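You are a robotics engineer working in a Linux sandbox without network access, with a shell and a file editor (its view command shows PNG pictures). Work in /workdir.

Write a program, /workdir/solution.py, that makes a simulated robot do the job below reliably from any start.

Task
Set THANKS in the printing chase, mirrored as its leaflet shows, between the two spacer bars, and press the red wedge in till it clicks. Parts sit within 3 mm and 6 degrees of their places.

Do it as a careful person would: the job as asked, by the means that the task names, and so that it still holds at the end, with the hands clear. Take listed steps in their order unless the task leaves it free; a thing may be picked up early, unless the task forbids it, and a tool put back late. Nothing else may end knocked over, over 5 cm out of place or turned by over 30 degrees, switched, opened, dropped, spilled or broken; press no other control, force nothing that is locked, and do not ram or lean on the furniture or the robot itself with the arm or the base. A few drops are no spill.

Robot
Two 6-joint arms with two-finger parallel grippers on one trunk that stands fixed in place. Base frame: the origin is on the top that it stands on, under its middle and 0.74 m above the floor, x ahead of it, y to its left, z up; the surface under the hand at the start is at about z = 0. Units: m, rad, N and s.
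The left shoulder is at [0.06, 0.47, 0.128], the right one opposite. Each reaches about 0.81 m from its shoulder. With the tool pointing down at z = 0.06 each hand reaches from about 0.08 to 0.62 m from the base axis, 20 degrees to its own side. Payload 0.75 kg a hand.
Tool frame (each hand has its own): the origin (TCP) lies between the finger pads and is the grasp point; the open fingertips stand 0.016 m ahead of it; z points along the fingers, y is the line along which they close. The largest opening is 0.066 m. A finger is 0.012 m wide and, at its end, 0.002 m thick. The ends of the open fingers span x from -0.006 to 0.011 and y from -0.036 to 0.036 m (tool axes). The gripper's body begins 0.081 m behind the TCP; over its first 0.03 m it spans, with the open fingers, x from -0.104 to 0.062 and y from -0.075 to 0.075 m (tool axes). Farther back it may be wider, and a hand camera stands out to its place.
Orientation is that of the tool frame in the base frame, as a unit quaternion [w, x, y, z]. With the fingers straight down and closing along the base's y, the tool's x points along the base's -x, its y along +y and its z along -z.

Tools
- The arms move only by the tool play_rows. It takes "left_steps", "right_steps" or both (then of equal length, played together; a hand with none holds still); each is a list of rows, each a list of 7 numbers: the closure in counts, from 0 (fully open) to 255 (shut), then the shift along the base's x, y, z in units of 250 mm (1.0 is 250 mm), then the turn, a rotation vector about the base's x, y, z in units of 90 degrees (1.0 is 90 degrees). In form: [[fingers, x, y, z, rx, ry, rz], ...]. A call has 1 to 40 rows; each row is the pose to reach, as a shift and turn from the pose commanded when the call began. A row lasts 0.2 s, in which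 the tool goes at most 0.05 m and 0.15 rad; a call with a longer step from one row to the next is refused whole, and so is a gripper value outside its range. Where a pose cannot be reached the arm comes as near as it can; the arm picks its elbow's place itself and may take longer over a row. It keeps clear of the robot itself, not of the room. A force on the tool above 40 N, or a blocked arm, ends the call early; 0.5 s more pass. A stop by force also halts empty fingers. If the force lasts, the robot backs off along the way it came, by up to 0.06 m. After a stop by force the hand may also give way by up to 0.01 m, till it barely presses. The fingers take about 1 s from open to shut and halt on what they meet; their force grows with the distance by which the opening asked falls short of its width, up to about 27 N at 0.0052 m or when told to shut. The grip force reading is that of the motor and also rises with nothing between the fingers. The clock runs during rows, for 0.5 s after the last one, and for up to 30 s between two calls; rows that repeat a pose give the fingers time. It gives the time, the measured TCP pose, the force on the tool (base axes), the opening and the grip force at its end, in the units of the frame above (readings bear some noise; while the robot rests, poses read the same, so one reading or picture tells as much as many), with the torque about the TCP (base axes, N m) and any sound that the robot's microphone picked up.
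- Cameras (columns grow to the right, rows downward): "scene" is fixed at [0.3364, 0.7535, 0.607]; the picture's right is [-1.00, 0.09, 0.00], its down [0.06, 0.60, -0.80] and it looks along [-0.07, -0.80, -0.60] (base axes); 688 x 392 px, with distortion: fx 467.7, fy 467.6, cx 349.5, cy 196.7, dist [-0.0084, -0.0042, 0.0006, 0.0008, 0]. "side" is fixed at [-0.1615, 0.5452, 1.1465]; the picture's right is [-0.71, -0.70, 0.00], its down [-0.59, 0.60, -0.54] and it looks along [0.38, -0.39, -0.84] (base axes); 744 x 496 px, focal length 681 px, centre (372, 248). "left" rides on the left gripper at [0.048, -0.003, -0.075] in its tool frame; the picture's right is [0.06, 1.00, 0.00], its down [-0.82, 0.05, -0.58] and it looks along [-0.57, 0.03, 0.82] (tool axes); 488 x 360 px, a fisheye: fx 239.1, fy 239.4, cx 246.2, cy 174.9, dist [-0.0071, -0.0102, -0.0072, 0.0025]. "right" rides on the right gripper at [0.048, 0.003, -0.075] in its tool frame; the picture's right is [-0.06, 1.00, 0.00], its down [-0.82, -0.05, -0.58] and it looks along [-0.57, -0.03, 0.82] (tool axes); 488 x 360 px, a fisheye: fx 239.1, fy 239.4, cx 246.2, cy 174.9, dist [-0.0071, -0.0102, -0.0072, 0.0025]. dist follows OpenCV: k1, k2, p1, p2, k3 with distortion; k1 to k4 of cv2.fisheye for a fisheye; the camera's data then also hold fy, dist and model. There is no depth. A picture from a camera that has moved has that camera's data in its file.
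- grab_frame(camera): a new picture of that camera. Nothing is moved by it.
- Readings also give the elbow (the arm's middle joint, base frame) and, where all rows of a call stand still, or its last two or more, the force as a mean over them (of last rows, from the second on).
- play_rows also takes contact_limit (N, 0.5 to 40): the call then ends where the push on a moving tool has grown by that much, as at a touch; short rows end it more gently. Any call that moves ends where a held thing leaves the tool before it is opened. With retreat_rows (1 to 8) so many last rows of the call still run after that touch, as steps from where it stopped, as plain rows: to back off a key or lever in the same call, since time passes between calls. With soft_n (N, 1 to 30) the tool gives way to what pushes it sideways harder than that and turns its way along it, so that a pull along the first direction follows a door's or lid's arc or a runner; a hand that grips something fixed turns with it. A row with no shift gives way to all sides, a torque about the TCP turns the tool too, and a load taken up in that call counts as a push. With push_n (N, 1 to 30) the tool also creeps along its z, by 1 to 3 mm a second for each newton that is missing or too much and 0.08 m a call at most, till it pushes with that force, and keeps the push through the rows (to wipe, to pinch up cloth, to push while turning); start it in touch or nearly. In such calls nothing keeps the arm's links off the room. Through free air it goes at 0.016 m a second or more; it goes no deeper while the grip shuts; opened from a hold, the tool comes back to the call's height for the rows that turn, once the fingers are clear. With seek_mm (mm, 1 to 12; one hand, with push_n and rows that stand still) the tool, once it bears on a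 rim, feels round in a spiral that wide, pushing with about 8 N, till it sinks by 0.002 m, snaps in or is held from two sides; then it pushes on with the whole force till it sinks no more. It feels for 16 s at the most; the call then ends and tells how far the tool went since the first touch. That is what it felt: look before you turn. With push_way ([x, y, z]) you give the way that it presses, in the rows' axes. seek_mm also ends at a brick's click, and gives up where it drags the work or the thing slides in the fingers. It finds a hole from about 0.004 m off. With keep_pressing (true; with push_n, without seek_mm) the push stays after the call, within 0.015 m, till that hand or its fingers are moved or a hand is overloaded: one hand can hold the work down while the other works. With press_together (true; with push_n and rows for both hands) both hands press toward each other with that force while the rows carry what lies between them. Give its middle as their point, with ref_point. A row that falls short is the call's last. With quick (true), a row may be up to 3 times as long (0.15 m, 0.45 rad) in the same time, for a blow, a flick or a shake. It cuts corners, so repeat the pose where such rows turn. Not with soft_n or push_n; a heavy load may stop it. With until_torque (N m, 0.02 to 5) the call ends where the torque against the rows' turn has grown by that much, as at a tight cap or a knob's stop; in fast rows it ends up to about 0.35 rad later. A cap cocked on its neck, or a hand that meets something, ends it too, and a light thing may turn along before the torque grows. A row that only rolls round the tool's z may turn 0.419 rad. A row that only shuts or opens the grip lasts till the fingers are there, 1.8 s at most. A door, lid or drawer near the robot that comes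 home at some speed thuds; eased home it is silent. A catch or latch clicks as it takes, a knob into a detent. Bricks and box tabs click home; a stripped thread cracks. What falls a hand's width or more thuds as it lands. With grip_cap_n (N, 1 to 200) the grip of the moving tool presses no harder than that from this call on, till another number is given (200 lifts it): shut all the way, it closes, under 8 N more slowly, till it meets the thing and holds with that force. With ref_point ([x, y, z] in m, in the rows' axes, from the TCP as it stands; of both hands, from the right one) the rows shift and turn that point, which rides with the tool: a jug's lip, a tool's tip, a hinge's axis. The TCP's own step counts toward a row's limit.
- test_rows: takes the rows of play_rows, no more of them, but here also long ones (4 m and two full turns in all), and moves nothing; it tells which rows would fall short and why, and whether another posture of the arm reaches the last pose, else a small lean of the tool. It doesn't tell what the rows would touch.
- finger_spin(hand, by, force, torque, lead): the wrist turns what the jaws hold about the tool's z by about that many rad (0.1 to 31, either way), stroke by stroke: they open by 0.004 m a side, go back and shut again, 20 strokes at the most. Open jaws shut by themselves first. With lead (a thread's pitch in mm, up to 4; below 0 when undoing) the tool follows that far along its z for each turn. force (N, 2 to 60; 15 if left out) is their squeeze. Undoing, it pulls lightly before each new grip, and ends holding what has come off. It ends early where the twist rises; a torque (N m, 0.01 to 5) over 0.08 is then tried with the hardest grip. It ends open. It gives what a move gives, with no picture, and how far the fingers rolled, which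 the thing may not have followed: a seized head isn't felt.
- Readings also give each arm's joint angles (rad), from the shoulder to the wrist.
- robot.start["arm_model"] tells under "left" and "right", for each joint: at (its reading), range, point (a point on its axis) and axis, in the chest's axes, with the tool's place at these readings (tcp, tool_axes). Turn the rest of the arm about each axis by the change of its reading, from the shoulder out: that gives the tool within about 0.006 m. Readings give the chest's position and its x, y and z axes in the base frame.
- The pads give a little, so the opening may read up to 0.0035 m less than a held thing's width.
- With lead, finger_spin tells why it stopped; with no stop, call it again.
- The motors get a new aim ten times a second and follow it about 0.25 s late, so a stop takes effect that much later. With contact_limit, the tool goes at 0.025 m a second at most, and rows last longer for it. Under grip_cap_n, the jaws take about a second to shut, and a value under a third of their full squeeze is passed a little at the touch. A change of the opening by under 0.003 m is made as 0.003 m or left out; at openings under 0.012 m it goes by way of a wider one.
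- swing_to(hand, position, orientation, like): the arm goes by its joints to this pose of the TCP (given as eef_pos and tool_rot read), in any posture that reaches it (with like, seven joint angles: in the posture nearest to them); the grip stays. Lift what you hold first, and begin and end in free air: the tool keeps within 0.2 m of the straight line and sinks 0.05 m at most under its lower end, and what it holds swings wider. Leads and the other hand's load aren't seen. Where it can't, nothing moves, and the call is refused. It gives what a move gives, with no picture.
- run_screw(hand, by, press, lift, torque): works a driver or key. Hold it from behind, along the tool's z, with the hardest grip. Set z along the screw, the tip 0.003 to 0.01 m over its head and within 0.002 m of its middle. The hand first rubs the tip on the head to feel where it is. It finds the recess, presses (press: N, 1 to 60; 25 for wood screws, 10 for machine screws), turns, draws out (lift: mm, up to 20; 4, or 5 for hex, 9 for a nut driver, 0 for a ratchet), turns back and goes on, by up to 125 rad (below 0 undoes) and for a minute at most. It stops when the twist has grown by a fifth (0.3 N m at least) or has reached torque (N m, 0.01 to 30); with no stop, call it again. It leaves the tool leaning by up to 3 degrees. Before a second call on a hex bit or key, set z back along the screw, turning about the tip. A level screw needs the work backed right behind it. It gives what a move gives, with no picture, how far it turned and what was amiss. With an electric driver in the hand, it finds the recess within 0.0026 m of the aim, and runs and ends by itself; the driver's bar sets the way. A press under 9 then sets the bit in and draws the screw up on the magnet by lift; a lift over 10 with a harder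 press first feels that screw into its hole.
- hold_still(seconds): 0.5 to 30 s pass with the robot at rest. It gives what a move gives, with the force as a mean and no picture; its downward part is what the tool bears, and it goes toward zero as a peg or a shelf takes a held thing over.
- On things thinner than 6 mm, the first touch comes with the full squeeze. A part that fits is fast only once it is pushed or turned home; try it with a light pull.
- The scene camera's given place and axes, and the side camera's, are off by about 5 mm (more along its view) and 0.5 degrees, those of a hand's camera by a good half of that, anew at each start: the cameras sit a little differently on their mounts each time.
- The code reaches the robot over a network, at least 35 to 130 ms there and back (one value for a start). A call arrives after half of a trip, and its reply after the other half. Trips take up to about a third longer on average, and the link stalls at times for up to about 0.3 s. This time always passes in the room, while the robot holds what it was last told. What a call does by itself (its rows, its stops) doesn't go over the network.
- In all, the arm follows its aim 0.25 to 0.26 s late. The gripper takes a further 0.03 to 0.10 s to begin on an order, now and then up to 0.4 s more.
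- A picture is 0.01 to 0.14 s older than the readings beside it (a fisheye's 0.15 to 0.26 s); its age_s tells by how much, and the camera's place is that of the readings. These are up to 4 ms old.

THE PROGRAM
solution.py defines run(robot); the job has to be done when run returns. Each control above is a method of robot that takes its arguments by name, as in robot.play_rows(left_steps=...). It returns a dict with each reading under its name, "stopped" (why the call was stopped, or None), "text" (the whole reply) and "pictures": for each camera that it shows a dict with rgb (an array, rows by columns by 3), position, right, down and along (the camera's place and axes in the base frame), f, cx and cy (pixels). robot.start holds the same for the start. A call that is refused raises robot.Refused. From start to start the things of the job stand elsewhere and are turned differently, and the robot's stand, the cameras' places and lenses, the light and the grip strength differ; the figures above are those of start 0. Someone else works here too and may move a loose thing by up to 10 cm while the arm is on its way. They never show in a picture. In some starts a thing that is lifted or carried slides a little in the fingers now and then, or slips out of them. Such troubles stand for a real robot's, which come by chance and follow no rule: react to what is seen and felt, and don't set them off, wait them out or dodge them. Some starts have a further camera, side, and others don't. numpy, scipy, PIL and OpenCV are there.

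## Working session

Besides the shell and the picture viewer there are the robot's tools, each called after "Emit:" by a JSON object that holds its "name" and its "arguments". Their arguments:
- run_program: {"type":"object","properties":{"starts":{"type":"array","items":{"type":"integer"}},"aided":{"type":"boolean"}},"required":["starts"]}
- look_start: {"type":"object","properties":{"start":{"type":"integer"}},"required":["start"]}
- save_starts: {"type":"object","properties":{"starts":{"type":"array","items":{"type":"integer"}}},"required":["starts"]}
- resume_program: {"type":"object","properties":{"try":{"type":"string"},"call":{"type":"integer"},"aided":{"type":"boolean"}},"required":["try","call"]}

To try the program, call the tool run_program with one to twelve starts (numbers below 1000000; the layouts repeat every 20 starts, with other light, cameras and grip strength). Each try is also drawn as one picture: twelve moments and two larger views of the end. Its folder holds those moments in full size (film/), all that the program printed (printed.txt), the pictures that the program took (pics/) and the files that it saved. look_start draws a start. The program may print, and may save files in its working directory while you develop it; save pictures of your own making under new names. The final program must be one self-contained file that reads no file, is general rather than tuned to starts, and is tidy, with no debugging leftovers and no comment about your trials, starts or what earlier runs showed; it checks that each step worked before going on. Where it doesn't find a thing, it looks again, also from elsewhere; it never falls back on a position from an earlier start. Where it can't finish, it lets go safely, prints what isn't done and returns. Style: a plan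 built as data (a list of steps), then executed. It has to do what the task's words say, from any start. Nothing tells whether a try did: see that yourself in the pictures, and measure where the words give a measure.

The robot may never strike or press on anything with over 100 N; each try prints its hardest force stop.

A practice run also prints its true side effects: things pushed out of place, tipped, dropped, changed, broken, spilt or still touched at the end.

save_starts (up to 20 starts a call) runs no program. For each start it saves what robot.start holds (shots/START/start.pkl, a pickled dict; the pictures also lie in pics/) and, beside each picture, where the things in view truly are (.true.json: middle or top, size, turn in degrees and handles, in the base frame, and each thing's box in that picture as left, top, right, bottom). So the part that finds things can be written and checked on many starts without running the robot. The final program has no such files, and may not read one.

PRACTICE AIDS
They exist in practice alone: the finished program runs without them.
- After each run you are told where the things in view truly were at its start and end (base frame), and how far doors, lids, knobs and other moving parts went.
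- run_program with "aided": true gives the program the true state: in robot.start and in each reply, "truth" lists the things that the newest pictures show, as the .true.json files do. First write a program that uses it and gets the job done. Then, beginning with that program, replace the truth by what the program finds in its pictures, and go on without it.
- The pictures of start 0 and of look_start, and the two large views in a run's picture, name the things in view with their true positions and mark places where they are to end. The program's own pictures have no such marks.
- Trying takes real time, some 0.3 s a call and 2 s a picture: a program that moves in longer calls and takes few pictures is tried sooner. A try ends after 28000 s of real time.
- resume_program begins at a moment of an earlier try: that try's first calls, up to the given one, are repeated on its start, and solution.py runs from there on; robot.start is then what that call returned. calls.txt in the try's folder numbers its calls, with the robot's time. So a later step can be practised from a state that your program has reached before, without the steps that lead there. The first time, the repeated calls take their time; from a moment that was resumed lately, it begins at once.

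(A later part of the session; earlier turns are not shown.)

```bash
cd /workdir; sed -n 1,290p src/d_job.py
```

```text
# ---------------------------------------------------------------- choosing grips

SYMMETRIC = ('H', 'N', 'S', 'bar', 'wedge')
HAND_BODY = np.array([(x, y * side, -81) for x, y in ((-104, 40), (62, 40), (0, 75)) for side in (1, -1)]) * MM
HANDLE = np.array([(0, 0, 29), (22, 7, 5)]) * MM  # middle and half size of what is gripped of the wedge
Grip = collections.namedtuple('Grip', 'cost arm local size opening')


def first(pair):
    return pair[0]


def clearance(points, bodies):
    """The least distance of points from bodies; below zero inside one."""
    least = 1.
    for shape, G in bodies:
        beyond = np.abs(apply(inv(G), points)[:, None] - shape.middles) - shape.halves
        least = min(least, (norm(np.maximum(beyond, 0), axis=2) + np.minimum(beyond.max(2), 0)).min())
    return least


@functools.cache
def finger_points(opening):
    return np.array([(x, side * (opening / 2 / MM + out), 16 - up)
                     for up in (0, 4, 8, 13, 19, 26, 36) for x in np.linspace(-1.3 - .36 * up, 8.8 + .2 * up, 4)
                     for out in (0, 2 + .44 * up) for side in (1, -1)]) * MM


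def crowding(G, opening, bodies):
    """A cost for how near the hand at G comes to the table, to bodies and to the leaning leaflet."""
    fingers, body = apply(G, finger_points(opening)), apply(G, HAND_BODY)
    room = min(clearance(fingers, bodies), fingers[:, 2].min() - FLOOR)
    leaflet = (body[:, 0] - .47 - .55 * body[:, 2]).max()
    return (3 * max(0, 2.5 * MM - room) + .2 * max(0, leaflet) + max(0, 40 * MM - body[:, 2].min())
            + max(0, 30 * MM - clearance(body, bodies))) / MM


def holds(part):
    """Ways to grip a part: a cost, the tool's pose in the part's axes and the width gripped."""
    middle, half = HANDLE if part.name == 'wedge' else (part.shape.middles[0], part.shape.halves[0])
    depth = {'bar': 6.5, 'wedge': 6}.get(part.name, 7.5) * MM
    offsets = {'bar': (36, 45, 0, -36), 'wedge': (0,)}.get(part.name, (0, 4, -4))
    for axis, sign, lean in itertools.product(range(3), (1, -1), np.arange(-180, 180, 15) * DEG):
        closing = sign * np.eye(3)[axis]
        way = rot(closing * lean) @ ((1, 0, 0) if axis == 2 else (0, 0, -1))
        across = np.cross(closing, way)
        tips = middle + way * (depth - (half / (np.abs(way) + 1e-9)).min())
        for k, offset in enumerate(offsets):
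            place = tips + offset * MM * (across * (1, 0, 0) if part.name == 'bar' else across)
            if 2 * half[axis] < OPEN - 12 * MM:
                yield .4 * k + (axis != 1), pose(place, np.c_[across, closing, way]) @ pose(-TIP), 2 * half[axis]


def tilts(shape, held):
    """The tool's tilts that let a part, held so, come to rest; the more upright, the less the cost."""
    if shape is BAR and abs(held[1, 2]) > .7:  # a bar on its side is stood on an edge and pushed over
        yield from ((5, np.array([side * 48, 0, 0]) * DEG) for side in (1, -1))
        return
    for lean in np.arange(-50, 36, 5) * DEG:
        up = (pointing(0, 0, 0, 0, (0, lean, 0)) @ held)[2, :3]
        slant = np.arccos(min(1, np.abs(up).max()))
        if slant < (4 if shape is BAR else 16) * DEG:
            yield 25 * (1 - round(up[2])) + slant / (8 * DEG) + abs(lean), (0, lean, 0)


# ---------------------------------------------------------------- finding things

# How far a part may be from where it is thought to be: shifts, then turns.
RESTING = np.array([6 * MM, 6 * MM, 2 * MM, .3 * DEG, .3 * DEG, 10 * DEG])
FALLEN = np.repeat([10 * MM, 12 * DEG], 3)
SEATED = np.array([1.5 * MM, 1.5 * MM, .3 * MM, .2 * DEG, .2 * DEG, 2 * DEG])
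HELD = np.array([2 * MM, 1.5 * MM, 1.2 * MM, .7 * DEG, .7 * DEG, 1 * DEG])
HELD_BAR = np.array([1.5 * MM, 1.5 * MM, 1 * MM, .7 * DEG, 3 * DEG, 1 * DEG])
SLID = np.array([6 * MM, 1.5 * MM, 5 * MM, .7 * DEG, 10 * DEG, 1 * DEG])
FIXED = np.full(6, 1e-6)


def in_axes(spread, turn):
    """A spread given along outer axes, along those of a part that is turned so."""
    return np.sqrt(spread.reshape(2, 3) ** 2 @ turn[:3, :3] ** 2).ravel()


def rolled(G):
    """The pose of a bar at G if it lay on its other face."""
    return max((spun(BAR, G, (side * np.pi / 2, 0, 0)) for side in (1, -1)), key=lambda G: G[2, 2])


class Finder:
    """Reads the places of the chase and the parts from pictures."""

    def __init__(self, world):
        self.world, self.chase = world, world.chase

    def spot_chase(self, view):
        world, camera = self.world, self.world.camera(view)[0]
        yaws = np.round(world.x[world.PLACE[2]] / (5 * DEG) + np.arange(-4, 5)) * 5 * DEG
        hits = [view.search(camera, CHASE, z, (.33, .33, .33), yaws, cell=2 * MM)[0] for z in (.005, .02, .035)]
        was, self.chase.on = self.chase.on, 'chase'
        if self.chase in world.observe(view, {self.chase: FIXED}, reaches=WIDE, seed=max(hits, key=first)[1], fingers=True):
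            return True
        self.chase.on = was
        return False

    def sightings(self, view, name, floor):
        """Where a letter or a bar seems to stand upright on this floor, as (merit, pose)."""
        camera = self.world.camera(view)[0]
        if name == 'bar':
            hits = view.search(camera, BAR, floor + .016, (1, 0, -1), np.arange(-90, 90, 4) * DEG, 2)
            return [(score - .6, G) for score, G in hits]
        yaws = np.arange(-180, 0 if name in SYMMETRIC else 180, 10) * DEG
        return [(score - .68, G) for score, G in view.search(camera, LETTERS[name], floor + .023, (.6, .4, -1), yaws)]

    def survey(self, view):
        """Find the loose parts in a picture."""
        world, eye = self.world, self.world.camera(view)[0][:2, 3]
        hits = [(merit, name, G) for name in (*LETTERS, 'bar') for merit, G in self.sightings(view, name, FLOOR)]
        before, spreads = {p: (p.on, p.local) for p in world.parts}, {}
        for merit, name, G in sorted(hits, key=first, reverse=True):
            free = [p for p in world.parts if p.name == name and p.on in ('table', None) and p not in spreads]
            taken = [(p.shape, world.where(p)) for p in world.parts if p in spreads or p.on == 'chase']
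            near = G[0, 3] < .5 and norm(G[:2, 3] - eye) < .25
            if merit > 0 and free and near and clearance(apply(G, [free[0].shape.centre]), taken) > 2 * MM:
                part = min(free, key=lambda p: norm(p.local[:2, 3] - G[:2, 3]) if p.on else 15 * MM)
                part.on, part.local, spreads[part] = 'table', G, in_axes(RESTING, G)
        seen = world.observe(view, spreads, reaches=(10, 6, 4, 3))
        for part in world.parts:
            if part not in seen:
                part.on, part.local = before[part]
        for part in world.parts:
            if part.doubtful and (part.on is None or part in seen) or part.on is None and part.name == 'wedge':
                self.rummage(view, part)

    def rummage(self, view, part):
        """Look for a part that may lie in any way, by its colour and where it was last."""
        shape, camera, known = part.shape, self.world.camera(view)[0], np.zeros_like(view.hidden)
        for other in self.world.parts:
            if other is not part and other.on in ('table', 'chase') and other.shape.hues == shape.hues:
                known |= cv2.dilate(view.silhouette(camera, other.shape, self.world.where(other)), None)
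        covers = [view.cover(camera, shape, lie, patch) for patch in view.patches(shape, known) for lie in lies(shape)]
        seeds = [G for score, G in sorted(covers, key=first, reverse=True)[:6] if score > (.5 if part.doubtful else .7)]
        if part.name in LETTERS:
            seeds += [spun(shape, G, np.pi * G[2, :3]) for G in seeds]
        if part.doubtful:
            floors = () if part.name == 'wedge' else (BED * MM, RIM * MM, (BED + GLYPH_TOP) * MM)
            seeds += [G for floor in floors for merit, G in self.sightings(view, part.name, floor) if merit > -.1]
            seeds.append(part.local)
        self.measure(view, part, seeds)

    def measure(self, view, part, seeds):
        """Fit a loose part from the best of these poses; gives whether the picture confirms it."""
        world, before, options = self.world, (part.on, part.local), []
        others = world.bodies(part)

        def attempt(G, spread, handicap):
            part.on, part.local = 'table', G
            fit = world.fit(view, {part: spread}, reaches=WIDE)
            quality, G = fit.quality.get(part, 0), fit.poses[part]
            if quality > GOOD_FIT and clearance(apply(G, [part.shape.centre]), others) > 3 * MM:
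                options.append((quality - handicap, G, spread))
            return G

        for G in seeds:
            if part.doubtful and part.name != 'wedge':
                G = attempt(G, FALLEN, .12)
            G = rested(part.shape, G, world.floor_under(G))
            attempt(G, in_axes(RESTING, G), 0)
            if part.doubtful and part.name == 'wedge':
                attempt(G, FALLEN, .25)
        if not options:
            part.on, part.local = before
            return False
        _, part.local, spread = max(options, key=first)
        part.doubtful = spread is FALLEN or part.local[2, 2] < .9
        world.observe(view, {part: spread})
        return True

    def trace_slide(self, view, part):
        """Take up a new pose of a held part if the picture clearly speaks for it."""
        world, before = self.world, part.local
        best = world.fit(view, {part: in_axes(HELD, before)}).quality.get(part, 0) + .15, before
        for x, z, pitch in ((0, 0, 0), (0, 4, 0), (5, 2, 0), (-5, 2, 0), (0, 2, 12), (0, 2, -12)):
            if best[0] < .8:
                part.local = pose(PINCH + np.array([x, 0, z]) * MM, rot((0, pitch * DEG, 0))) @ pose(-PINCH) @ before
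                fit = world.fit(view, {part: in_axes(SLID, before)}, reaches=WIDE)
                best = max(best, (fit.quality.get(part, 0), fit.poses[part]), key=first)
        part.local = best[1] if best[0] > GOOD_FIT else before

    def watch(self, arm):
        """Measure the chase, what is in it and what the hand holds; gives what was seen."""
        view, spreads = arm.look(), {self.chase: FIXED}
        for part in self.world.parts:
            if part.on == 'chase':
                part.local, spreads[part] = rested(part.shape, part.local, BED * MM), SEATED
        if arm.held:
            if arm.held.name in LETTERS:
                self.trace_slide(view, arm.held)
            spreads[arm.held] = in_axes(HELD_BAR if arm.held.name == 'bar' else HELD, arm.held.local)
        return self.world.observe(view, spreads)


# ---------------------------------------------------------------- the job

class Job:
    def __init__(self, robot):
        self.world = World(robot.start)
        self.arms = {hand: Arm(robot, self.world, hand) for hand in ('left', 'right')}
        self.chase, self.finder = self.world.chase, Finder(self.world)

    def use(self, arm):
        for other in self.arms.values():
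            if other is not arm:
                other.park()
        return arm

    def holder(self):
        return next((arm for arm in self.arms.values() if arm.held), None)

    def locked(self):
        return any(arm.clicked for arm in self.arms.values())

    def filled(self, place):
        return any(part.place == place for part in self.world.parts)

    def lies_at(self, part, place):
        """Whether a part lies at place in the chase, but for the slack that the wedge takes up."""
        G = inv(self.world.where(self.chase)) @ self.world.where(part)
        x, y, z = G[:3, 3] / MM - (*place, BED)
        folds = 2 if part.name in SYMMETRIC else 1
        turn = wrap(folds * (yaw_of(G) + np.pi / 2)) / folds
        return (-3 if self.locked() else -10) < x < 3 and abs(y) < 4 and z < 3 and abs(turn) < 8 * DEG and G[2, 2] > .99

    # -- looking

    def find_chase(self, arm):
        middle = arm.side * self.world.x[self.world.PLACE[1]]
        for x, y in ((.33, .04), (.33, .1), (.33, -.02), (.25, 0)):
            arm.travel(pointing(x, arm.side * max(0, middle + y), .13, 0), .1)
            view = arm.look()
            self.world.observe(view, {}, reaches=(16, *WIDE), fingers=True)
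            if self.finder.spot_chase(view):
                return
        raise Setback('the chase was not found')

    def hover(self, x, y, z):
        """Bring the nearer hand, open, over a spot."""
        arm = self.use(self.arms['left' if y > 0 else 'right'])
        arm.travel(pointing(np.clip(x, .22, .37), arm.side * max(.03, abs(y)), z, -arm.side * np.pi / 2))
        arm.grip(OPEN)
        return arm

    def locate(self, name):
        """The loose part of this name that is to be taken next, looked for where need be."""
        parts, middle = [p for p in self.world.parts if p.name == name and not p.place], self.world.x[self.world.PLACE[1]]
        parts = [p for p in parts if p.doubtful] or parts
        spots = [(x, y + middle, .15) for x, y in SPOTS]
        for x, y in (part.local[:2, 3] for part in parts if part.on is None and part.local[0, 3] > 0):
            spots = [(x, y, .11), (x - .03, y + .05 * np.sign(y), .09),
                     *sorted(spots, key=lambda spot: np.hypot(spot[0] - x, spot[1] - y))]
        while not any(p.on == 'table' for p in parts):
            if not spots:
                parts[0].doubtful = True
                raise Setback(f'{name} was not found')
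            self.finder.survey(self.hover(*spots.pop(0)).look())
        return min((p for p in parts if p.on == 'table'), key=lambda p: abs(p.local[1, 3] - middle))

    def refit(self, arm, part):
        """Measure a resting part again from close by."""
        view, before = arm.look(), part.local
        if not self.finder.measure(view, part, [before, rolled(before)] if part.name == 'bar' else [before]):
            part.lose(before, doubtful=bool(part.misses))
            part.misses[arm.hand] += 1
            self.finder.survey(view)
        if part.on is None or norm(gap(part.local, before) * np.repeat([1, .04], 3)) > 15 * MM:
            raise Setback(f'{part.name} is not where it was')

    # -- handling

    def slot_for(self, arm, part, held, place):
        """A pose in the chase at place to which this arm can bring a part held so, or None."""
        chase, options = self.world.where(self.chase), []
        for yaw in (-90,) if part.name in LETTERS else (-90, 90):
            slot = flat(place[0] * MM, place[1] * MM, BED * MM, yaw * DEG)
            if held[2, 2] < -np.cos(12 * DEG) and abs(held[1, 1]) > .9 and not part.doubtful:
                q = arm.joints(shifted(chase @ slot @ inv(held), z=.04), margin=.12)
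                options += [] if q is None else [(abs(q[5]), slot)]
        return min(options, key=first)[1] if options else None

    def choose_grip(self, part, place):
```

```bash
cd /workdir; sed -n 290,545p src/d_job.py
```

```text
    def choose_grip(self, part, place):
        G, bodies, options = part.local, self.world.bodies(), []
        for cost, local, size in holds(part):
            goal = G @ local
            if goal[2, 2] > -.6:
                continue
            tightness, opening = min((crowding(goal, size + spare, bodies) + .5 * k, size + spare)
                                     for k, spare in enumerate((12 * MM, 7 * MM)))
            aside = 5 + min(map(first, tilts(part.shape, inv(local))), default=99)
            for arm in self.arms.values():
                q = arm.joints(goal) if tightness < 40 else None
                if q is not None:
                    direct = self.slot_for(arm, part, inv(local), place) is not None
                    total = cost + tightness + .3 * abs(q[5]) + 3 * (1 + goal[2, 2]) + aside * (not direct)
                    options.append(Grip(total + 2 * part.misses[arm.hand], arm, local, size, opening))
        for grip in sorted(options, key=first)[:40]:
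            if self.use(grip.arm).reaches(G @ grip.local):
                return grip
        part.lose(G)
        raise Setback(f'{part.name} is out of reach')

    def pick(self, part, grip):
        arm = grip.arm
        arm.rise()
        arm.grip(OPEN)
        arm.travel(backed(part.local @ grip.local, .04))
        self.refit(arm, part)
        arm.grip(grip.opening)
        arm.settle(backed(part.local @ grip.local, 15 * MM), 1.5 * MM, 3, 8 * MM)
        self.refit(arm, part)
        goal = part.local @ grip.local
        arm.settle(backed(goal, 14 * MM), 1.2 * MM, 3)
        arm.settle(goal, .9 * MM, 4)
        if arm.miss(goal) < 3 * MM:
            arm.grip(0)
        if not -4.5 * MM < arm.width - grip.size < 2 * MM:
            arm.grip(grip.opening)
            part.lose(part.local)
            part.misses[arm.hand] += 1
            raise Setback(f'{part.name} was missed')
        if part.name == 'bar' and (arm.width > 13.8 * MM) != (grip.size > 15 * MM):  # its width tells how it lies
            part.local = rolled(part.local)
        arm.held, arm.held_width = part, arm.width
        part.on, part.local = arm.hand, inv(arm.tool) @ part.local
        arm.rise()

    def release(self, arm, on, spare):
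        part, arm.held = arm.held, None
        G = inv(self.world.frame(on)[0]) @ arm.tool @ part.local
        part.on, part.local = on, rested(part.shape, G, BED * MM if on == 'chase' else FLOOR)
        arm.grip(arm.width + spare)
        if abs(arm.tool[2, 1]) > .5:  # the upper finger pushes the bar over
            part.lose(part.local)
            arm.move(shifted(arm.tool, *-20 * MM * arm.tool[:2, 2]), 4 * MM, touching=True)
            arm.move(backed(arm.tool, 25 * MM), 8 * MM)
        arm.rise(50 * MM)
        arm.grip(OPEN)

    def set_down(self, arm):
        """Set the held part, as upright as may be, on the bare table where both hands reach."""
        part, others, options = arm.held, self.world.bodies(), []
        middle, corners = self.world.x[self.world.PLACE[1]], apply(part.local, part.shape.corners)
        rim = apply(part.local, part.shape.points[::5])
        for (cost, tilt), yaw in itertools.product(tilts(part.shape, part.local), np.arange(4) * np.pi / 2):
            turned = pointing(0, 0, 0, yaw, tilt)
            heading = (turned @ part.local)[1, 0]
            cost += 2 * (1 + (heading if part.name in LETTERS else -abs(heading)))
            for x, y in itertools.product((.22, .19), np.arange(-.06, .07, .02)):
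                G = shifted(turned, *(np.array([x, y]) - apply(turned, corners).mean(0)[:2]), MM - arm.lowest(turned))
                beside_trays = np.abs(apply(G, corners)[:, 1] - middle).max() - .12
                total = (cost + 10 * abs(y) + 20 * (.22 - x) + 300 * max(0, beside_trays) * (x > .2)
                         + 300 * max(0, .025 - clearance(apply(G, rim), others)) + crowding(G, arm.width + 8 * MM, others))
                options.append((total, G))
        G = next((G for _, G in sorted(options, key=first) if arm.reaches(G)), None)
        if G is None:
            raise Setback(f'there is no room to set {part.name} down')
        arm.travel(shifted(G, z=CLEAR))
        self.finder.watch(arm)
        arm.settle(shifted(G, z=MM - arm.lowest(G)), MM, 2, 8 * MM)
        self.release(arm, 'table', 8 * MM)
        part.doubtful = part.on is None or part.local[2, 2] < .9 or G[2, 2] > -.9

    def fetch(self, name, place):
        """Get the part into a hand that can bring it to place; gives that arm and the slot."""
        for _ in range(8):
            if not self.holder():
                part = self.locate(name)
                self.pick(part, self.choose_grip(part, place))
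            arm = self.holder()
            slot = self.slot_for(arm, arm.held, arm.held.local, place) if arm.held.name == name else None
            if slot is not None:
                return arm, slot
            self.set_down(arm)
        raise Setback(f'{name} could not be taken the right way')

    def insert(self, arm, slot, way):
        """Lead the held part into the chase by these offsets from its slot."""
        part, world = arm.held, self.world
        # Bars and the wedge go in with the end under the camera first, as the other end shows better.
        mirror = -1 if part.name not in LETTERS and (slot @ inv(part.local))[1, 0] > 0 else 1

        def goal(x, y, z, tilt=0):
            step = np.array([x * MM, mirror * y * MM, z * MM, mirror * tilt * DEG, 0, 0])
            return world.where(self.chase) @ nudged(slot, step) @ inv(part.local)

        arm.travel(goal(*way[0][1:3], (CLEAR + .1 * part.shape.high[0]) / MM - BED))
        if self.chase not in self.finder.watch(arm):
            world.unsettle_chase(50 * MM)
            self.find_chase(arm)
            raise Setback('the chase is not where it was')
        for kind, *offset in way:
            if kind == 'look':
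                arm.settle(goal(*offset), 1.2 * MM, 3)
                self.finder.watch(arm)
                arm.settle(goal(*offset), 1.2 * MM, 3)
            else:
                arm.settle(goal(*offset), .8 * MM, 2, 3 * MM, touching=True)
                world.unsettle_chase(.5 * MM)
            stuck = arm.tool[2, 3] - goal(*offset)[2, 3] > 6 * MM
            if kind == 'enter':
                self.finder.watch(arm)
                stuck = apply(arm.tool @ part.local, part.shape.corners[::2])[:, 2].max() > (RIM - 1.2) * MM
            if stuck and not self.locked():
                part.doubtful = True
                raise Setback(f'{part.name} did not go in')

    # -- the steps

    def calibrate(self, hand):
        """Learn an arm's errors from pictures of its fingers and of the chase."""
        arm, world = self.use(self.arms[hand]), self.world
        self.find_chase(arm)
        x, y = world.x[world.PLACE[:2]]
        for dx, dy, z, yaw in ((0, .03, .09, -45), (0, .05, .08, -90), (0, .03, .09, -170),
                               (0, .2, .12, -90), (-.12, .03, .07, -90), (0, .08, .05, -90)):
            arm.travel(pointing(max(.21, x + dx), arm.side * max(.02, arm.side * y + dy), z, arm.side * yaw * DEG))
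            world.observe(arm.look(), {self.chase: FIXED}, reaches=WIDE, fingers=True)

    def look_over(self, spots):
        """Look at these spots, given as x, and y from the chase."""
        for x, y in spots:
            self.finder.survey(self.hover(x, y + self.world.x[self.world.PLACE[1]], .15).look())

    def set_part(self, name, place, way):
        part = None if self.holder() else self.locate(name)
        if part and not part.doubtful and self.lies_at(part, place):
            part.on, part.local, part.place = 'chase', inv(self.world.where(self.chase)) @ part.local, place
            return
        arm, slot = self.fetch(name, place)
        part = arm.held
        self.insert(arm, slot, way)
        part.place = place
        self.release(arm, 'chase', 5 * MM)
        if part not in self.finder.watch(arm) or not self.lies_at(part, place):
            self.inspect([part])

    def inspect(self, parts=None):
        """See that parts lie at their places; while they are loose, the others are to be set again."""
        if self.holder():
            self.set_down(self.holder())
        parts, (x, y) = parts or [p for p in self.world.parts if p.place], self.world.x[self.world.PLACE[:2]]
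        for dx, dy in ((0, -.04), (0, .1), (-.05, -.09)):
            seen = self.finder.watch(self.hover(x + dx, y + dy, .08))
            parts = [p for p in parts if p not in seen or not self.lies_at(p, p.place)]
            if not parts:
                return
        for part in () if self.locked() else parts:
            part.lose(self.world.where(part))
        raise Setback('not seen in place: ' + ', '.join(p.name for p in parts))

    def lock(self, place, way):
        if not self.locked():
            arm, slot = self.fetch('wedge', place)
            self.insert(arm, slot, way)
            for force in (25, 30):
                if not self.locked():
                    arm.press(force)
            if not self.locked():
                arm.held.doubtful = True
                raise Setback('the wedge did not click')
        for part in self.world.parts:
            if part.place:
                part.local[0, 3] = part.place[0] * MM
        if self.holder():
            self.holder().held.place = place
            self.release(self.holder(), 'chase', 8 * MM)

    def withdraw(self):
        if self.holder():
            self.set_down(self.holder())
        for arm in self.arms.values():
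            arm.park()


# ---------------------------------------------------------------- the plan

WORD = 'SKNAHT'  # from the robot's left to its right
SPOTS = [(.33, .2), (.33, .28), (.22, .1), (.22, -.02), (.35, -.2), (.35, -.28), (.22, -.12), (.2, .26),
         (.37, .12), (.37, -.1), (.2, -.26), (.33, .38), (.33, -.38)]


def letter_place(name):
    before = WORD[:WORD.index(name)]
    return FAR - 34, SIDE - sum(GLYPHS[other][0] for other in before) - GLYPHS[name][0] / 2


# Ways into the chase: what is done at each offset (x, y, z in mm, tilt in degrees) from a part's place.
# A long part is dipped in by one end, slid against the frame and then laid level.
FAR_BAR = [('look', -5, 4.5, 12), ('push', -5, 4.5, 8, 3.5), ('push', -5, -4.5, 8, 3.5),
           ('enter', -5, -2.5, 2), ('push', 1, 0, 2)]
BESIDE = [('look', -4, -4, 11), ('push', -4, -4, 4), ('push', .5, .5, 4)]
LAST = [('look', -4, -4, 11), ('push', -4, 3, 11), ('enter', -4, 1.5, 3.5), ('push', .5, 0, 4)]
NEAR_BAR = [('look', -7, 4.5, 12), ('push', -7, 4.5, 8, 3.5), ('push', -7, -4.5, 8, 3.5), ('enter', -7, -2.5, 3)]
LOCKING = [('look', -10, 4, 11), ('push', 6, 4, 11), ('push', 4, 4, 6.5, 7), ('push', 3, -5, 6.5, 7),
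           ('enter', 1, -3, 0)]

Step = collections.namedtuple('Step', 'title action arguments')
PLAN = [
    Step('calibrate the left arm', Job.calibrate, ['left']),
    Step('look over the type', Job.look_over, [SPOTS[:3]]),
    Step('calibrate the right arm', Job.calibrate, ['right']),
    Step('look over the spacers', Job.look_over, [SPOTS[3:6]]),
    Step('set the far bar', Job.set_part, ['bar', (FAR - 7, 0), FAR_BAR]),
    *[Step(f'set {name}', Job.set_part, [name, letter_place(name), LAST if name == WORD[-1] else BESIDE])
      for name in WORD],
    Step('set the near bar', Job.set_part, ['bar', (FAR - 61, 0), NEAR_BAR]),
    Step('check the loose forme', Job.inspect, []),
    Step('press the wedge in', Job.lock, [(FAR - 78, 0), LOCKING]),
    Step('check the locked forme', Job.inspect, []),
]
ATTEMPTS = 8  # setbacks that a step may have


def run(robot):
    job, todo, setbacks = Job(robot), list(PLAN), collections.Counter()
    while todo and setbacks[todo[0].title] < (1 if job.locked() and not job.holder() else ATTEMPTS):
        try:
            todo[0].action(job, *todo[0].arguments)
            todo.pop(0)
        except (Setback, robot.Refused) as setback:
            print(f'{todo[0].title}: {setback}')
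            setbacks[todo[0].title] += 1
            todo = [step for step in PLAN if step in todo or step.action is Job.inspect and not job.locked()
                    or step.action is Job.set_part and not job.filled(step.arguments[1])]
    for _ in range(3):
        try:
            job.withdraw()
            break
        except (Setback, robot.Refused) as setback:
            print(f'withdraw: {setback}')
    print('Not done: ' + '; '.join(step.title for step in todo) if todo else 'Done.')
```

```bash
cd /workdir; sed -n 45,122p src/b_view.py; grep -v test_rows runs/021_start5/dbg.txt | cut -c1-220 | head -90
```

```text
        pixels = pixels.astype(np.float32)
        return (cv2.remap(self.image, pixels, None, cv2.INTER_LINEAR, borderMode=cv2.BORDER_REPLICATE),
                cv2.remap(self.hidden, pixels, None, cv2.INTER_NEAREST, borderValue=1) > 0)

    def normals(self, camera, points, ways):
        pixels = self.project(camera, points)
        along = self.project(camera, points + 1e-4 * ways) - pixels
        length = norm(along, axis=1, keepdims=True) + 1e-12
        return pixels, along[:, ::-1] * (1, -1) / length, length[:, 0]

    def edges(self, pixels, normals, change, reach, masked=True):
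        """Search along each normal for the given change of colour: where it is, and a weight."""
        t = np.arange(-reach - 1., reach + 2.)
        lines = pixels[:, None] + t[:, None] * normals[:, None]
        beside = 1.2 * normals[:, None, ::-1] * (1, -1)
        colours, hidden = self.sample(lines)
        colours = (colours + self.sample(lines + beside)[0] + self.sample(lines - beside)[0]) / 3
        slope = np.diff((colours * change[:, None]).sum(2) / norm(change, axis=1)[:, None])
        before, here, after = slope[:, :-2], slope[:, 1:-1], slope[:, 2:]
        peaks = (here >= before) & (here > after) & ~(masked & (hidden[:, 1:-2] | hidden[:, 2:-1]))
        t = t[1:-2] + .5
        merit = np.where(peaks, here, 0) * np.exp(-.5 * (t / (.8 * reach)) ** 2)
        at = np.arange(len(pixels)), merit.argmax(1)
        bend = np.minimum(before[at] - 2 * here[at] + after[at], -1e-6)
        shift = t[at[1]] + np.clip(.5 * (before[at] - after[at]) / bend, -.5, .5)
        weight = np.clip(here[at] / 12, 0, 1) * (here[at] > 3) * (merit[at] > 0)
        return pixels + shift[:, None] * normals, weight

    def match(self, camera, shape, G, bodies, reach):
        """The visible edge points of a shape at pose G: (points, found pixels, normals, weights)."""
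        eye = camera[:3, 3]
        sharp, local = shape.outline(apply(inv(G), eye))
        points = apply(G, sharp)
        pixels, normals, length = self.normals(camera, points, shape.ways @ G[:3, :3].T)
        use = ~self.sample(pixels[None])[1][0] & (length > .03)
        local, points, pixels, normals, raised = (a[use] for a in (local, points, pixels, normals, shape.raised))
        across = pixels[:, None] + np.array([-2.5, -.15, .15, 2.5])[:, None] * normals[:, None]
        depth, colour = cast(bodies, eye, self.rays(camera, across.reshape(-1, 2)))
        depth, colour = depth.reshape(-1, 4)[:, 1:3] - norm(points - eye, axis=1)[:, None], colour.reshape(-1, 4, 3)
        colour = np.where(np.isnan(colour), TABLE_COLOUR, colour)
        changes = np.diff(colour, axis=1)
        # Grey ground beside a coloured part may be lit or in shadow: only the hue is relied on there.
        coloured = colour[:, 1:3, 0] - colour[:, 1:3, 2] > 20
        changes -= changes.mean(2, keepdims=True) * (coloured[:, 0] != coloured[:, 1])[:, None, None]
        change = changes[:, 1]
        likeness = (changes * change[:, None]).sum(2)
        good = (np.abs(depth).min(1) < MM) & (norm(change, axis=1) > 40) & (likeness[:, 1] >= .99 * likeness.max(1))
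        outward = self.project(camera, points + 1e-4 * shape.outs[use] @ G[:3, :3].T) - pixels
        ink_to_wood = np.sign((outward * normals).sum(1))[:, None] * np.subtract(COLOURS['wood'][0], INK_COLOUR)
        change = np.where(raised[:, None], ink_to_wood, change)
        good = np.where(raised, depth.min(1) > -MM, good)
        if good.sum() < 8:
            return None
        found, weight = self.edges(self.project(camera, apply(G, local[good])), normals[good], change[good], reach)
        matched = [(local[good], found, normals[good], weight)]
        if shape is BAR:
            matched += self.match_ends(camera, G, bodies)
        return tuple(np.concatenate(column) for column in zip(*matched))

    def match_ends(self, camera, G, bodies):
        """Like match, for each end of a bar that shows, sought far along its top."""
        eye, top = camera[:3, 3], BAR.centre + G[2, :3] * (0, 7.7, 7.7) * MM
        for sign in (1, -1):
            end = top + (sign * (BAR.high[0] - .3 * MM), 0, 0)
            if sign * (apply(inv(G), eye) - end)[0] > .12 * eye[2]:
                continue
            points = apply(G, top + np.arange(0, 150, .5)[:, None] * (sign * MM, 0, 0))
            pixels = self.project(camera, points)
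            (colours,), (hidden,) = self.sample(pixels[None])
            distance = norm(points - eye, axis=1)
            hidden |= cast(bodies, eye, (points - eye) / distance[:, None])[0] < distance - 3 * MM
            votes = np.where(hidden, 0, 2 * of_hue(colours, BAR.hues) - 1)
            last = votes.cumsum().argmax()
            if last > 40 and votes[last - 7:last + 1].sum() > 4 and votes[last + 1:last + 9].sum() == -8:
                way = pixels[last + 1] - pixels[last]
                yield [end], [pixels[last] + way / 2], [way / norm(way)], [SURE]

    def match_fingers(self, mount, reach):
>> step 11 set the near bar call 322
> locate bar
> locate bar
      truth s b(9 74 24 y-90 t0) k b(8 46 24 y-90 t0) n b(7 15 24 y-90 t0) a b(7 -14 24 y-90 t0) h b(8 -44 24 y-90 t0) t b(10 -72 24 y-90 t0) spa(37 1 20 y90 t0) chase [0.34, 0.01, 0.01] -90.0
> pick ('bar', '(365.2 -190.9 4.8 y7.5 t0.2)', 'right', '(-32.4 0.0 25.5 y180.0 t0.0)', 0.026, 0.2)
      truth s b(9 74 24 y-90 t0) k b(8 46 24 y-90 t0) n b(7 15 24 y-90 t0) a b(7 -14 24 y-90 t0) h b(8 -44 24 y-90 t0) t b(10 -72 24 y-90 t0) spa(37 1 20 y90 t0) chase [0.34, 0.01, 0.01] -90.0
   c324 still 0 {} w 65.8 (355.1 -57.0 65.6 y-89.9 t1.2) [ 0.7  1.3 -3. ]
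      truth s b(9 74 24 y-90 t0) k b(8 46 24 y-90 t0) n b(7 15 24 y-90 t0) a b(7 -14 24 y-90 t0) h b(8 -44 24 y-90 t0) t b(10 -72 24 y-90 t0) spa(37 1 20 y90 t0) chase [0.34, 0.01, 0.01] -90.0
   c325 mv r 12 (330.8 -124.2 70.8 y-131.2 t1.0) err [0.79 1.92 2.81] [ 0.15 -0.45  0.03] F [ 5.3  6.7 -1. ] w 65.8 
      truth s b(9 74 24 y-90 t0) k b(8 46 24 y-90 t0) n b(7 15 24 y-90 t0) a b(7 -14 24 y-90 t0) h b(8 -44 24 y-90 t0) t b(10 -72 24 y-90 t0) spa(37 1 20 y90 t0) chase [0.34, 0.01, 0.01] -90.0
   c326 mv r 12 (333.9 -194.0 71.7 y-172.6 t0.4) err [0.82 1.27 1.43] [ 0.21 -0.13 -0.08] F [ 3.9  6.  -0.9] w 65.8 
      truth s b(9 74 24 y-90 t0) k b(8 46 24 y-90 t0) n b(7 15 24 y-90 t0) a b(7 -14 24 y-90 t0) h b(8 -44 24 y-90 t0) t b(10 -72 24 y-90 t0) spa(37 1 20 y90 t0) chase [0.34, 0.01, 0.01] -90.0
   c327 v0 bar 0.51/146 (364.1 -191.1 3.7 y7.6 t0.2)
   c327 v0 bar 1.00/148 (365.0 -198.6 10.3 y7.6 t90.0)
   c327 v0 bar 1.00/148 (364.9 -198.6 10.3 y7.6 t90.0)
!! SETBACK bar is not where it was
>> step 11 set the near bar call 327
> locate bar
> locate bar
      truth s b(9 74 24 y-90 t0) k b(8 46 24 y-90 t0) n b(7 15 24 y-90 t0) a b(7 -14 24 y-90 t0) h b(8 -44 24 y-90 t0) t b(10 -72 24 y-90 t0) spa(37 1 20 y90 t0) chase [0.34, 0.01, 0.01] -90.0
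> pick ('bar', '(364.9 -198.6 10.3 y7.6 t90.0)', 'right', '(-32.4 -16.5 8.0 y180.0 t90.0)', 0.028, 11.2)
      truth s b(9 74 24 y-90 t0) k b(8 46 24 y-90 t0) n b(7 15 24 y-90 t0) a b(7 -14 24 y-90 t0) h b(8 -44 24 y-90 t0) t b(10 -72 24 y-90 t0) spa(37 1 20 y90 t0) chase [0.34, 0.01, 0.01] -90.0
   c329 still 0 {} w 65.8 (333.7 -194.2 72.0 y-172.6 t0.4) [ 3.9  4.3 -0.7]
      truth s b(9 74 24 y-90 t0) k b(8 46 24 y-90 t0) n b(7 15 24 y-90 t0) a b(7 -14 24 y-90 t0) h b(8 -44 24 y-90 t0) t b(10 -72 24 y-90 t0) spa(37 1 20 y90 t0) chase [0.34, 0.01, 0.01] -90.0
   c330 mv r 1 (332.6 -196.3 66.1 y-172.6 t0.3) err [ 1.11 -1.32 -0.52] [-0.34  0.08 -0.14] F [1.6 0.9 1.9] w 65.8 
      truth s b(9 74 24 y-90 t0) k b(8 46 24 y-90 t0) n b(7 15 24 y-90 t0) a b(7 -14 24 y-90 t0) h b(8 -44 24 y-90 t0) t b(10 -72 24 y-90 t0) spa(37 1 20 y90 t0) chase [0.34, 0.01, 0.01] -90.0
   c331 v1 bar 1.00/148 (364.7 -198.4 9.3 y7.6 t88.2)
   c331 v1 bar 1.00/148 (364.7 -198.5 10.2 y7.6 t90.0)
   c331 v1 bar 0.80/146 (362.5 -192.6 10.7 y6.9 t9.7)
   c331 v1 bar 0.51/146 (363.5 -191.1 3.7 y7.6 t0.2)
   c331 v1 bar 1.00/148 (364.7 -198.5 10.1 y7.6 t90.0)
      truth s b(9 74 24 y-90 t0) k b(8 46 24 y-90 t0) n b(7 15 24 y-90 t0) a b(7 -14 24 y-90 t0) h b(8 -44 24 y-90 t0) t b(10 -72 24 y-90 t0) spa(37 1 20 y90 t0) chase [0.34, 0.01, 0.01] -90.0
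   c332 still 147 {} w 27.8 (332.4 -195.9 65.2 y-172.6 t0.3) [-0.2  0.2  2. ]
      truth s b(9 74 24 y-90 t0) k b(8 46 24 y-90 t0) n b(7 15 24 y-90 t0) a b(7 -14 24 y-90 t0) h b(8 -44 24 y-90 t0) t b(10 -72 24 y-90 t0) spa(37 1 20 y90 t0) chase [0.34, 0.01, 0.01] -90.0
   c333 mv r 3 (332.0 -196.2 41.4 y-172.6 t0.2) err [ 0.58 -1.37 -0.1 ] [ 0.14  0.06 -0.02] F [1.5 0.5 3.6] w 27.8 
      truth s b(9 74 24 y-90 t0) k b(8 46 24 y-90 t0) n b(7 15 24 y-90 t0) a b(7 -14 24 y-90 t0) h b(8 -44 24 y-90 t0) t b(10 -72 24 y-90 t0) spa(37 1 20 y90 t0) chase [0.34, 0.01, 0.01] -90.0
   c334 v2 bar 0.99/173 (365.0 -198.4 7.7 y7.7 t85.6)
   c334 v2 bar 1.00/148 (364.9 -198.6 10.0 y7.6 t90.0)
   c334 v2 bar 0.67/146 (363.3 -189.2 5.7 y7.6 t6.7)
   c334 v2 bar 0.66/146 (363.6 -190.9 4.7 y7.6 t0.3)
   c334 v2 bar 1.00/148 (365.0 -198.6 9.9 y7.6 t90.0)
      truth s b(9 74 24 y-90 t0) k b(8 46 24 y-90 t0) n b(7 15 24 y-90 t0) a b(7 -14 24 y-90 t0) h b(8 -44 24 y-90 t0) t b(10 -72 24 y-90 t0) spa(37 1 20 y90 t0) chase [0.34, 0.01, 0.01] -90.0
   c335 mv r 1 (331.9 -195.6 40.6 y-172.7 t0.4) err [ 0.21 -0.6   0.45] [-0.19 -0.05 -0.28] F [ 5.6  4.3 -1.3] w 27.8 
      truth s b(9 74 24 y-90 t0) k b(8 46 24 y-90 t0) n b(7 15 24 y-90 t0) a b(7 -14 24 y-90 t0) h b(8 -44 24 y-90 t0) t b(10 -72 24 y-90 t0) spa(37 1 20 y90 t0) chase [0.34, 0.01, 0.01] -90.0
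   c336 mv r 3 (331.7 -195.1 25.7 y-172.8 t0.3) err [-0.   -0.17 -0.46] [ 0.12  0.16 -0.06] F [ 0.7 -0.1  2.5] w 27.8 
      truth s b(9 74 24 y-90 t0) k b(8 46 24 y-90 t0) n b(7 15 24 y-90 t0) a b(7 -14 24 y-90 t0) h b(8 -44 24 y-90 t0) t b(10 -72 24 y-90 t0) spa(37 1 20 y90 t0) chase [0.34, 0.01, 0.01] -90.0
   c337 still 255 {} w 14.9 (331.5 -195.0 25.2 y-172.9 t0.3) [ 0.7 -0.3  5.3]
      truth s b(9 74 24 y-90 t0) k b(8 46 24 y-90 t0) n b(7 15 24 y-90 t0) a b(7 -14 24 y-90 t0) h b(8 -44 24 y-90 t0) t b(10 -72 24 y-90 t0) spa(37 1 20 y90 t0) chase [0.34, 0.01, 0.01] -90.0
   c338 mv r 6 (330.1 -196.7 66.1 y-173.1 t0.5) err [-1.39 -1.68 -2.78] [-0.38 -0.12 -0.27] F [ 0.3 -0.7 -4.9] w 14.9 HELD bar d [-3  1  1] tilt 90 est 90
> set_down 
      truth s b(9 74 24 y-90 t0) k b(8 46 24 y-90 t0) n b(7 15 24 y-90 t0) a b(7 -14 24 y-90 t0) h b(8 -44 24 y-90 t0) t b(10 -72 24 y-90 t0) spa(37 1 20 y90 t0) chase [0.34, 0.01, 0.01] -90.0
      truth s b(9 74 24 y-90 t0) k b(8 46 24 y-90 t0) n b(7 15 24 y-90 t0) a b(7 -14 24 y-90 t0) h b(8 -44 24 y-90 t0) t b(10 -72 24 y-90 t0) spa(37 1 20 y90 t0) chase [0.34, 0.01, 0.01] -90.0
      truth s b(9 74 24 y-90 t0) k b(8 46 24 y-90 t0) n b(7 15 24 y-90 t0) a b(7 -14 24 y-90 t0) h b(8 -44 24 y-90 t0) t b(10 -72 24 y-90 t0) spa(37 1 20 y90 t0) chase [0.34, 0.01, 0.01] -90.0
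      truth s b(9 74 24 y-90 t0) k b(8 46 24 y-90 t0) n b(7 15 24 y-90 t0) a b(7 -14 24 y-90 t0) h b(8 -44 24 y-90 t0) t b(10 -72 24 y-90 t0) spa(37 1 20 y90 t0) chase [0.34, 0.01, 0.01] -90.0
      truth s b(9 74 24 y-90 t0) k b(8 46 24 y-90 t0) n b(7 15 24 y-90 t0) a b(7 -14 24 y-90 t0) h b(8 -44 24 y-90 t0) t b(10 -72 24 y-90 t0) spa(37 1 20 y90 t0) chase [0.34, 0.01, 0.01] -90.0
      truth s b(9 74 24 y-90 t0) k b(8 46 24 y-90 t0) n b(7 15 24 y-90 t0) a b(7 -14 24 y-90 t0) h b(8 -44 24 y-90 t0) t b(10 -72 24 y-90 t0) spa(37 1 20 y90 t0) chase [0.34, 0.01, 0.01] -90.0
      truth s b(9 74 24 y-90 t0) k b(8 46 24 y-90 t0) n b(7 15 24 y-90 t0) a b(7 -14 24 y-90 t0) h b(8 -44 24 y-90 t0) t b(10 -72 24 y-90 t0) spa(37 1 20 y90 t0) chase [0.34, 0.01, 0.01] -90.0
      truth s b(9 74 24 y-90 t0) k b(8 46 24 y-90 t0) n b(7 15 24 y-90 t0) a b(7 -14 24 y-90 t0) h b(8 -44 24 y-90 t0) t b(10 -72 24 y-90 t0) spa(37 1 20 y90 t0) chase [0.34, 0.01, 0.01] -90.0
      truth s b(9 74 24 y-90 t0) k b(8 46 24 y-90 t0) n b(7 15 24 y-90 t0) a b(7 -14 24 y-90 t0) h b(8 -44 24 y-90 t0) t b(10 -72 24 y-90 t0) spa(37 1 20 y90 t0) chase [0.34, 0.01, 0.01] -90.0
      truth s b(9 74 24 y-90 t0) k b(8 46 24 y-90 t0) n b(7 15 24 y-90 t0) a b(7 -14 24 y-90 t0) h b(8 -44 24 y-90 t0) t b(10 -72 24 y-90 t0) spa(37 1 20 y90 t0) chase [0.34, 0.01, 0.01] -90.0
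      truth s b(9 74 24 y-90 t0) k b(8 46 24 y-90 t0) n b(7 15 24 y-90 t0) a b(7 -14 24 y-90 t0) h b(8 -44 24 y-90 t0) t b(10 -72 24 y-90 t0) spa(37 1 20 y90 t0) chase [0.34, 0.01, 0.01] -90.0
      truth s b(9 74 24 y-90 t0) k b(8 46 24 y-90 t0) n b(7 15 24 y-90 t0) a b(7 -14 24 y-90 t0) h b(8 -44 24 y-90 t0) t b(10 -72 24 y-90 t0) spa(37 1 20 y90 t0) chase [0.34, 0.01, 0.01] -90.0
      truth s b(9 74 24 y-90 t0) k b(8 46 24 y-90 t0) n b(7 15 24 y-90 t0) a b(7 -14 24 y-90 t0) h b(8 -44 24 y-90 t0) t b(10 -72 24 y-90 t0) spa(37 1 20 y90 t0) chase [0.34, 0.01, 0.01] -90.0
      truth s b(9 74 24 y-90 t0) k b(8 46 24 y-90 t0) n b(7 15 24 y-90 t0) a b(7 -14 24 y-90 t0) h b(8 -44 24 y-90 t0) t b(10 -72 24 y-90 t0) spa(37 1 20 y90 t0) chase [0.34, 0.01, 0.01] -90.0
      truth s b(9 74 24 y-90 t0) k b(8 46 24 y-90 t0) n b(7 15 24 y-90 t0) a b(7 -14 24 y-90 t0) h b(8 -44 24 y-90 t0) t b(10 -72 24 y-90 t0) spa(37 1 20 y90 t0) chase [0.34, 0.01, 0.01] -90.0
      truth s b(9 74 24 y-90 t0) k b(8 46 24 y-90 t0) n b(7 15 24 y-90 t0) a b(7 -14 24 y-90 t0) h b(8 -44 24 y-90 t0) t b(10 -72 24 y-90 t0) spa(37 1 20 y90 t0) chase [0.34, 0.01, 0.01] -90.0
      truth s b(9 74 24 y-90 t0) k b(8 46 24 y-90 t0) n b(7 15 24 y-90 t0) a b(7 -14 24 y-90 t0) h b(8 -44 24 y-90 t0) t b(10 -72 24 y-90 t0) spa(37 1 20 y90 t0) chase [0.34, 0.01, 0.01] -90.0
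      truth s b(9 74 24 y-90 t0) k b(8 46 24 y-90 t0) n b(7 15 24 y-90 t0) a b(7 -14 24 y-90 t0) h b(8 -44 24 y-90 t0) t b(10 -72 24 y-90 t0) spa(37 1 20 y90 t0) chase [0.34, 0.01, 0.01] -90.0
      truth s b(9 74 24 y-90 t0) k b(8 46 24 y-90 t0) n b(7 15 24 y-90 t0) a b(7 -14 24 y-90 t0) h b(8 -44 24 y-90 t0) t b(10 -72 24 y-90 t0) spa(37 1 20 y90 t0) chase [0.34, 0.01, 0.01] -90.0
      truth s b(9 74 24 y-90 t0) k b(8 46 24 y-90 t0) n b(7 15 24 y-90 t0) a b(7 -14 24 y-90 t0) h b(8 -44 24 y-90 t0) t b(10 -72 24 y-90 t0) spa(37 1 20 y90 t0) chase [0.34, 0.01, 0.01] -90.0
      truth s b(9 74 24 y-90 t0) k b(8 46 24 y-90 t0) n b(7 15 24 y-90 t0) a b(7 -14 24 y-90 t0) h b(8 -44 24 y-90 t0) t b(10 -72 24 y-90 t0) spa(37 1 20 y90 t0) chase [0.34, 0.01, 0.01] -90.0
      truth s b(9 74 24 y-90 t0) k b(8 46 24 y-90 t0) n b(7 15 24 y-90 t0) a b(7 -14 24 y-90 t0) h b(8 -44 24 y-90 t0) t b(10 -72 24 y-90 t0) spa(37 1 20 y90 t0) chase [0.34, 0.01, 0.01] -90.0
      truth s b(9 74 24 y-90 t0) k b(8 46 24 y-90 t0) n b(7 15 24 y-90 t0) a b(7 -14 24 y-90 t0) h b(8 -44 24 y-90 t0) t b(10 -72 24 y-90 t0) spa(37 1 20 y90 t0) chase [0.34, 0.01, 0.01] -90.0
      truth s b(9 74 24 y-90 t0) k b(8 46 24 y-90 t0) n b(7 15 24 y-90 t0) a b(7 -14 24 y-90 t0) h b(8 -44 24 y-90 t0) t b(10 -72 24 y-90 t0) spa(37 1 20 y90 t0) chase [0.34, 0.01, 0.01] -90.0
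      truth s b(9 74 24 y-90 t0) k b(8 46 24 y-90 t0) n b(7 15 24 y-90 t0) a b(7 -14 24 y-90 t0) h b(8 -44 24 y-90 t0) t b(10 -72 24 y-90 t0) spa(37 1 20 y90 t0) chase [0.34, 0.01, 0.01] -90.0
      truth s b(9 74 24 y-90 t0) k b(8 46 24 y-90 t0) n b(7 15 24 y-90 t0) a b(7 -14 24 y-90 t0) h b(8 -44 24 y-90 t0) t b(10 -72 24 y-90 t0) spa(37 1 20 y90 t0) chase [0.34, 0.01, 0.01] -90.0
      truth s b(9 74 24 y-90 t0) k b(8 46 24 y-90 t0) n b(7 15 24 y-90 t0) a b(7 -14 24 y-90 t0) h b(8 -44 24 y-90 t0) t b(10 -72 24 y-90 t0) spa(37 1 20 y90 t0) chase [0.34, 0.01, 0.01] -90.0
      truth s b(9 74 24 y-90 t0) k b(8 46 24 y-90 t0) n b(7 15 24 y-90 t0) a b(7 -14 24 y-90 t0) h b(8 -44 24 y-90 t0) t b(10 -72 24 y-90 t0) spa(37 1 20 y90 t0) chase [0.34, 0.01, 0.01] -90.0
   c366 mv r 25 (278.2 -113.3 130.7 y101.2 t32.8) err [1.79 0.69 1.85] [-0.14 -0.55  0.06] F [ 4.7  4.6 -2.2] w 14.8 HELD bar d [-2 -2  0] tilt 88 est 93
      truth s b(9 74 24 y-90 t0) k b(8 46 24 y-90 t0) n b(7 15 24 y-90 t0) a b(7 -14 24 y-90 t0) h b(8 -44 24 y-90 t0) t b(10 -72 24 y-90 t0) spa(37 1 20 y90 t0) chase [0.34, 0.01, 0.01] -90.0
   c367 mv r 14 (248.8 -69.8 96.4 y41.1 t46.7) err [ 0.01  0.12 -1.46] [ 0.13 -0.1  -0.14] F [0.9 0.6 1.1] w 14.8 HELD bar d [-2 -2 -1] tilt 57 est 123
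      truth s b(9 74 24 y-90 t0) k b(8 46 24 y-90 t0) n b(7 15 24 y-90 t0) a b(7 -14 24 y-90 t0) h b(8 -44 24 y-90 t0) t b(10 -72 24 y-90 t0) spa(37 1 20 y90 t0) chase [0.34, 0.01, 0.01] -90.0
   c368 mv r 13 (221.6 -31.5 67.3 y-0.4 t47.8) err [-1.08 -0.19 -1.33] [-0.18  0.58 -0.42] F [-1.5 -3.1  2.7] w 14.8 HELD bar d [-3 -2  0] tilt 42 est 138
      truth s b(9 74 24 y-90 t0) k b(8 46 24 y-90 t0) n b(7 15 24 y-90 t0) a b(7 -14 24 y-90 t0) h b(8 -44 24 y-90 t0) t b(10 -72 24 y-90 t0) spa(37 1 20 y90 t0) chase [0.34, 0.01, 0.01] -90.0
   c369 v3 chase 0.84/122 [343.33   9.6    0.17] | bar 0.99/128 (-32.4 -8.3 16.1 y179.8 t89.9) =(-153.3 -23.6 62.0 y179.6 t42.5)
      truth s b(9 74 24 y-90 t0) k b(8 46 24 y-90 t0) n b(7 15 24 y-90 t0) a b(7 -14 24 y-90 t0) h b(8 -44 24 y-90 t0) t b(10 -72 24 y-90 t0) spa(37 1 20 y90 t0) chase [0.34, 0.01, 0.01] -90.0
   c370 mv r 7 (222.6 -30.4 23.0 y0.2 t47.9) err [-0.06  0.84  0.79] [-0.06 -0.21  0.17] F [0.6 0.7 2.5] w 14.8 HELD bar d [-2 -1  2] tilt 42 est 138
> release (-153.3 -22.2 18.3 y-179.6 t42.2)
      truth s b(9 74 24 y-90 t0) k b(8 46 24 y-90 t0) n b(7 15 24 y-90 t0) a b(7 -14 24 y-90 t0) h b(8 -44 24 y-90 t0) t b(10 -72 24 y-90 t0) spa(37 1 20 y90 t0) chase [0.34, 0.01, 0.01] -90.0
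   c371 still 167 {} w 22.8 (221.9 -31.1 22.0 y0.7 t47.7) [-1.5 -1.3  1.5]
```

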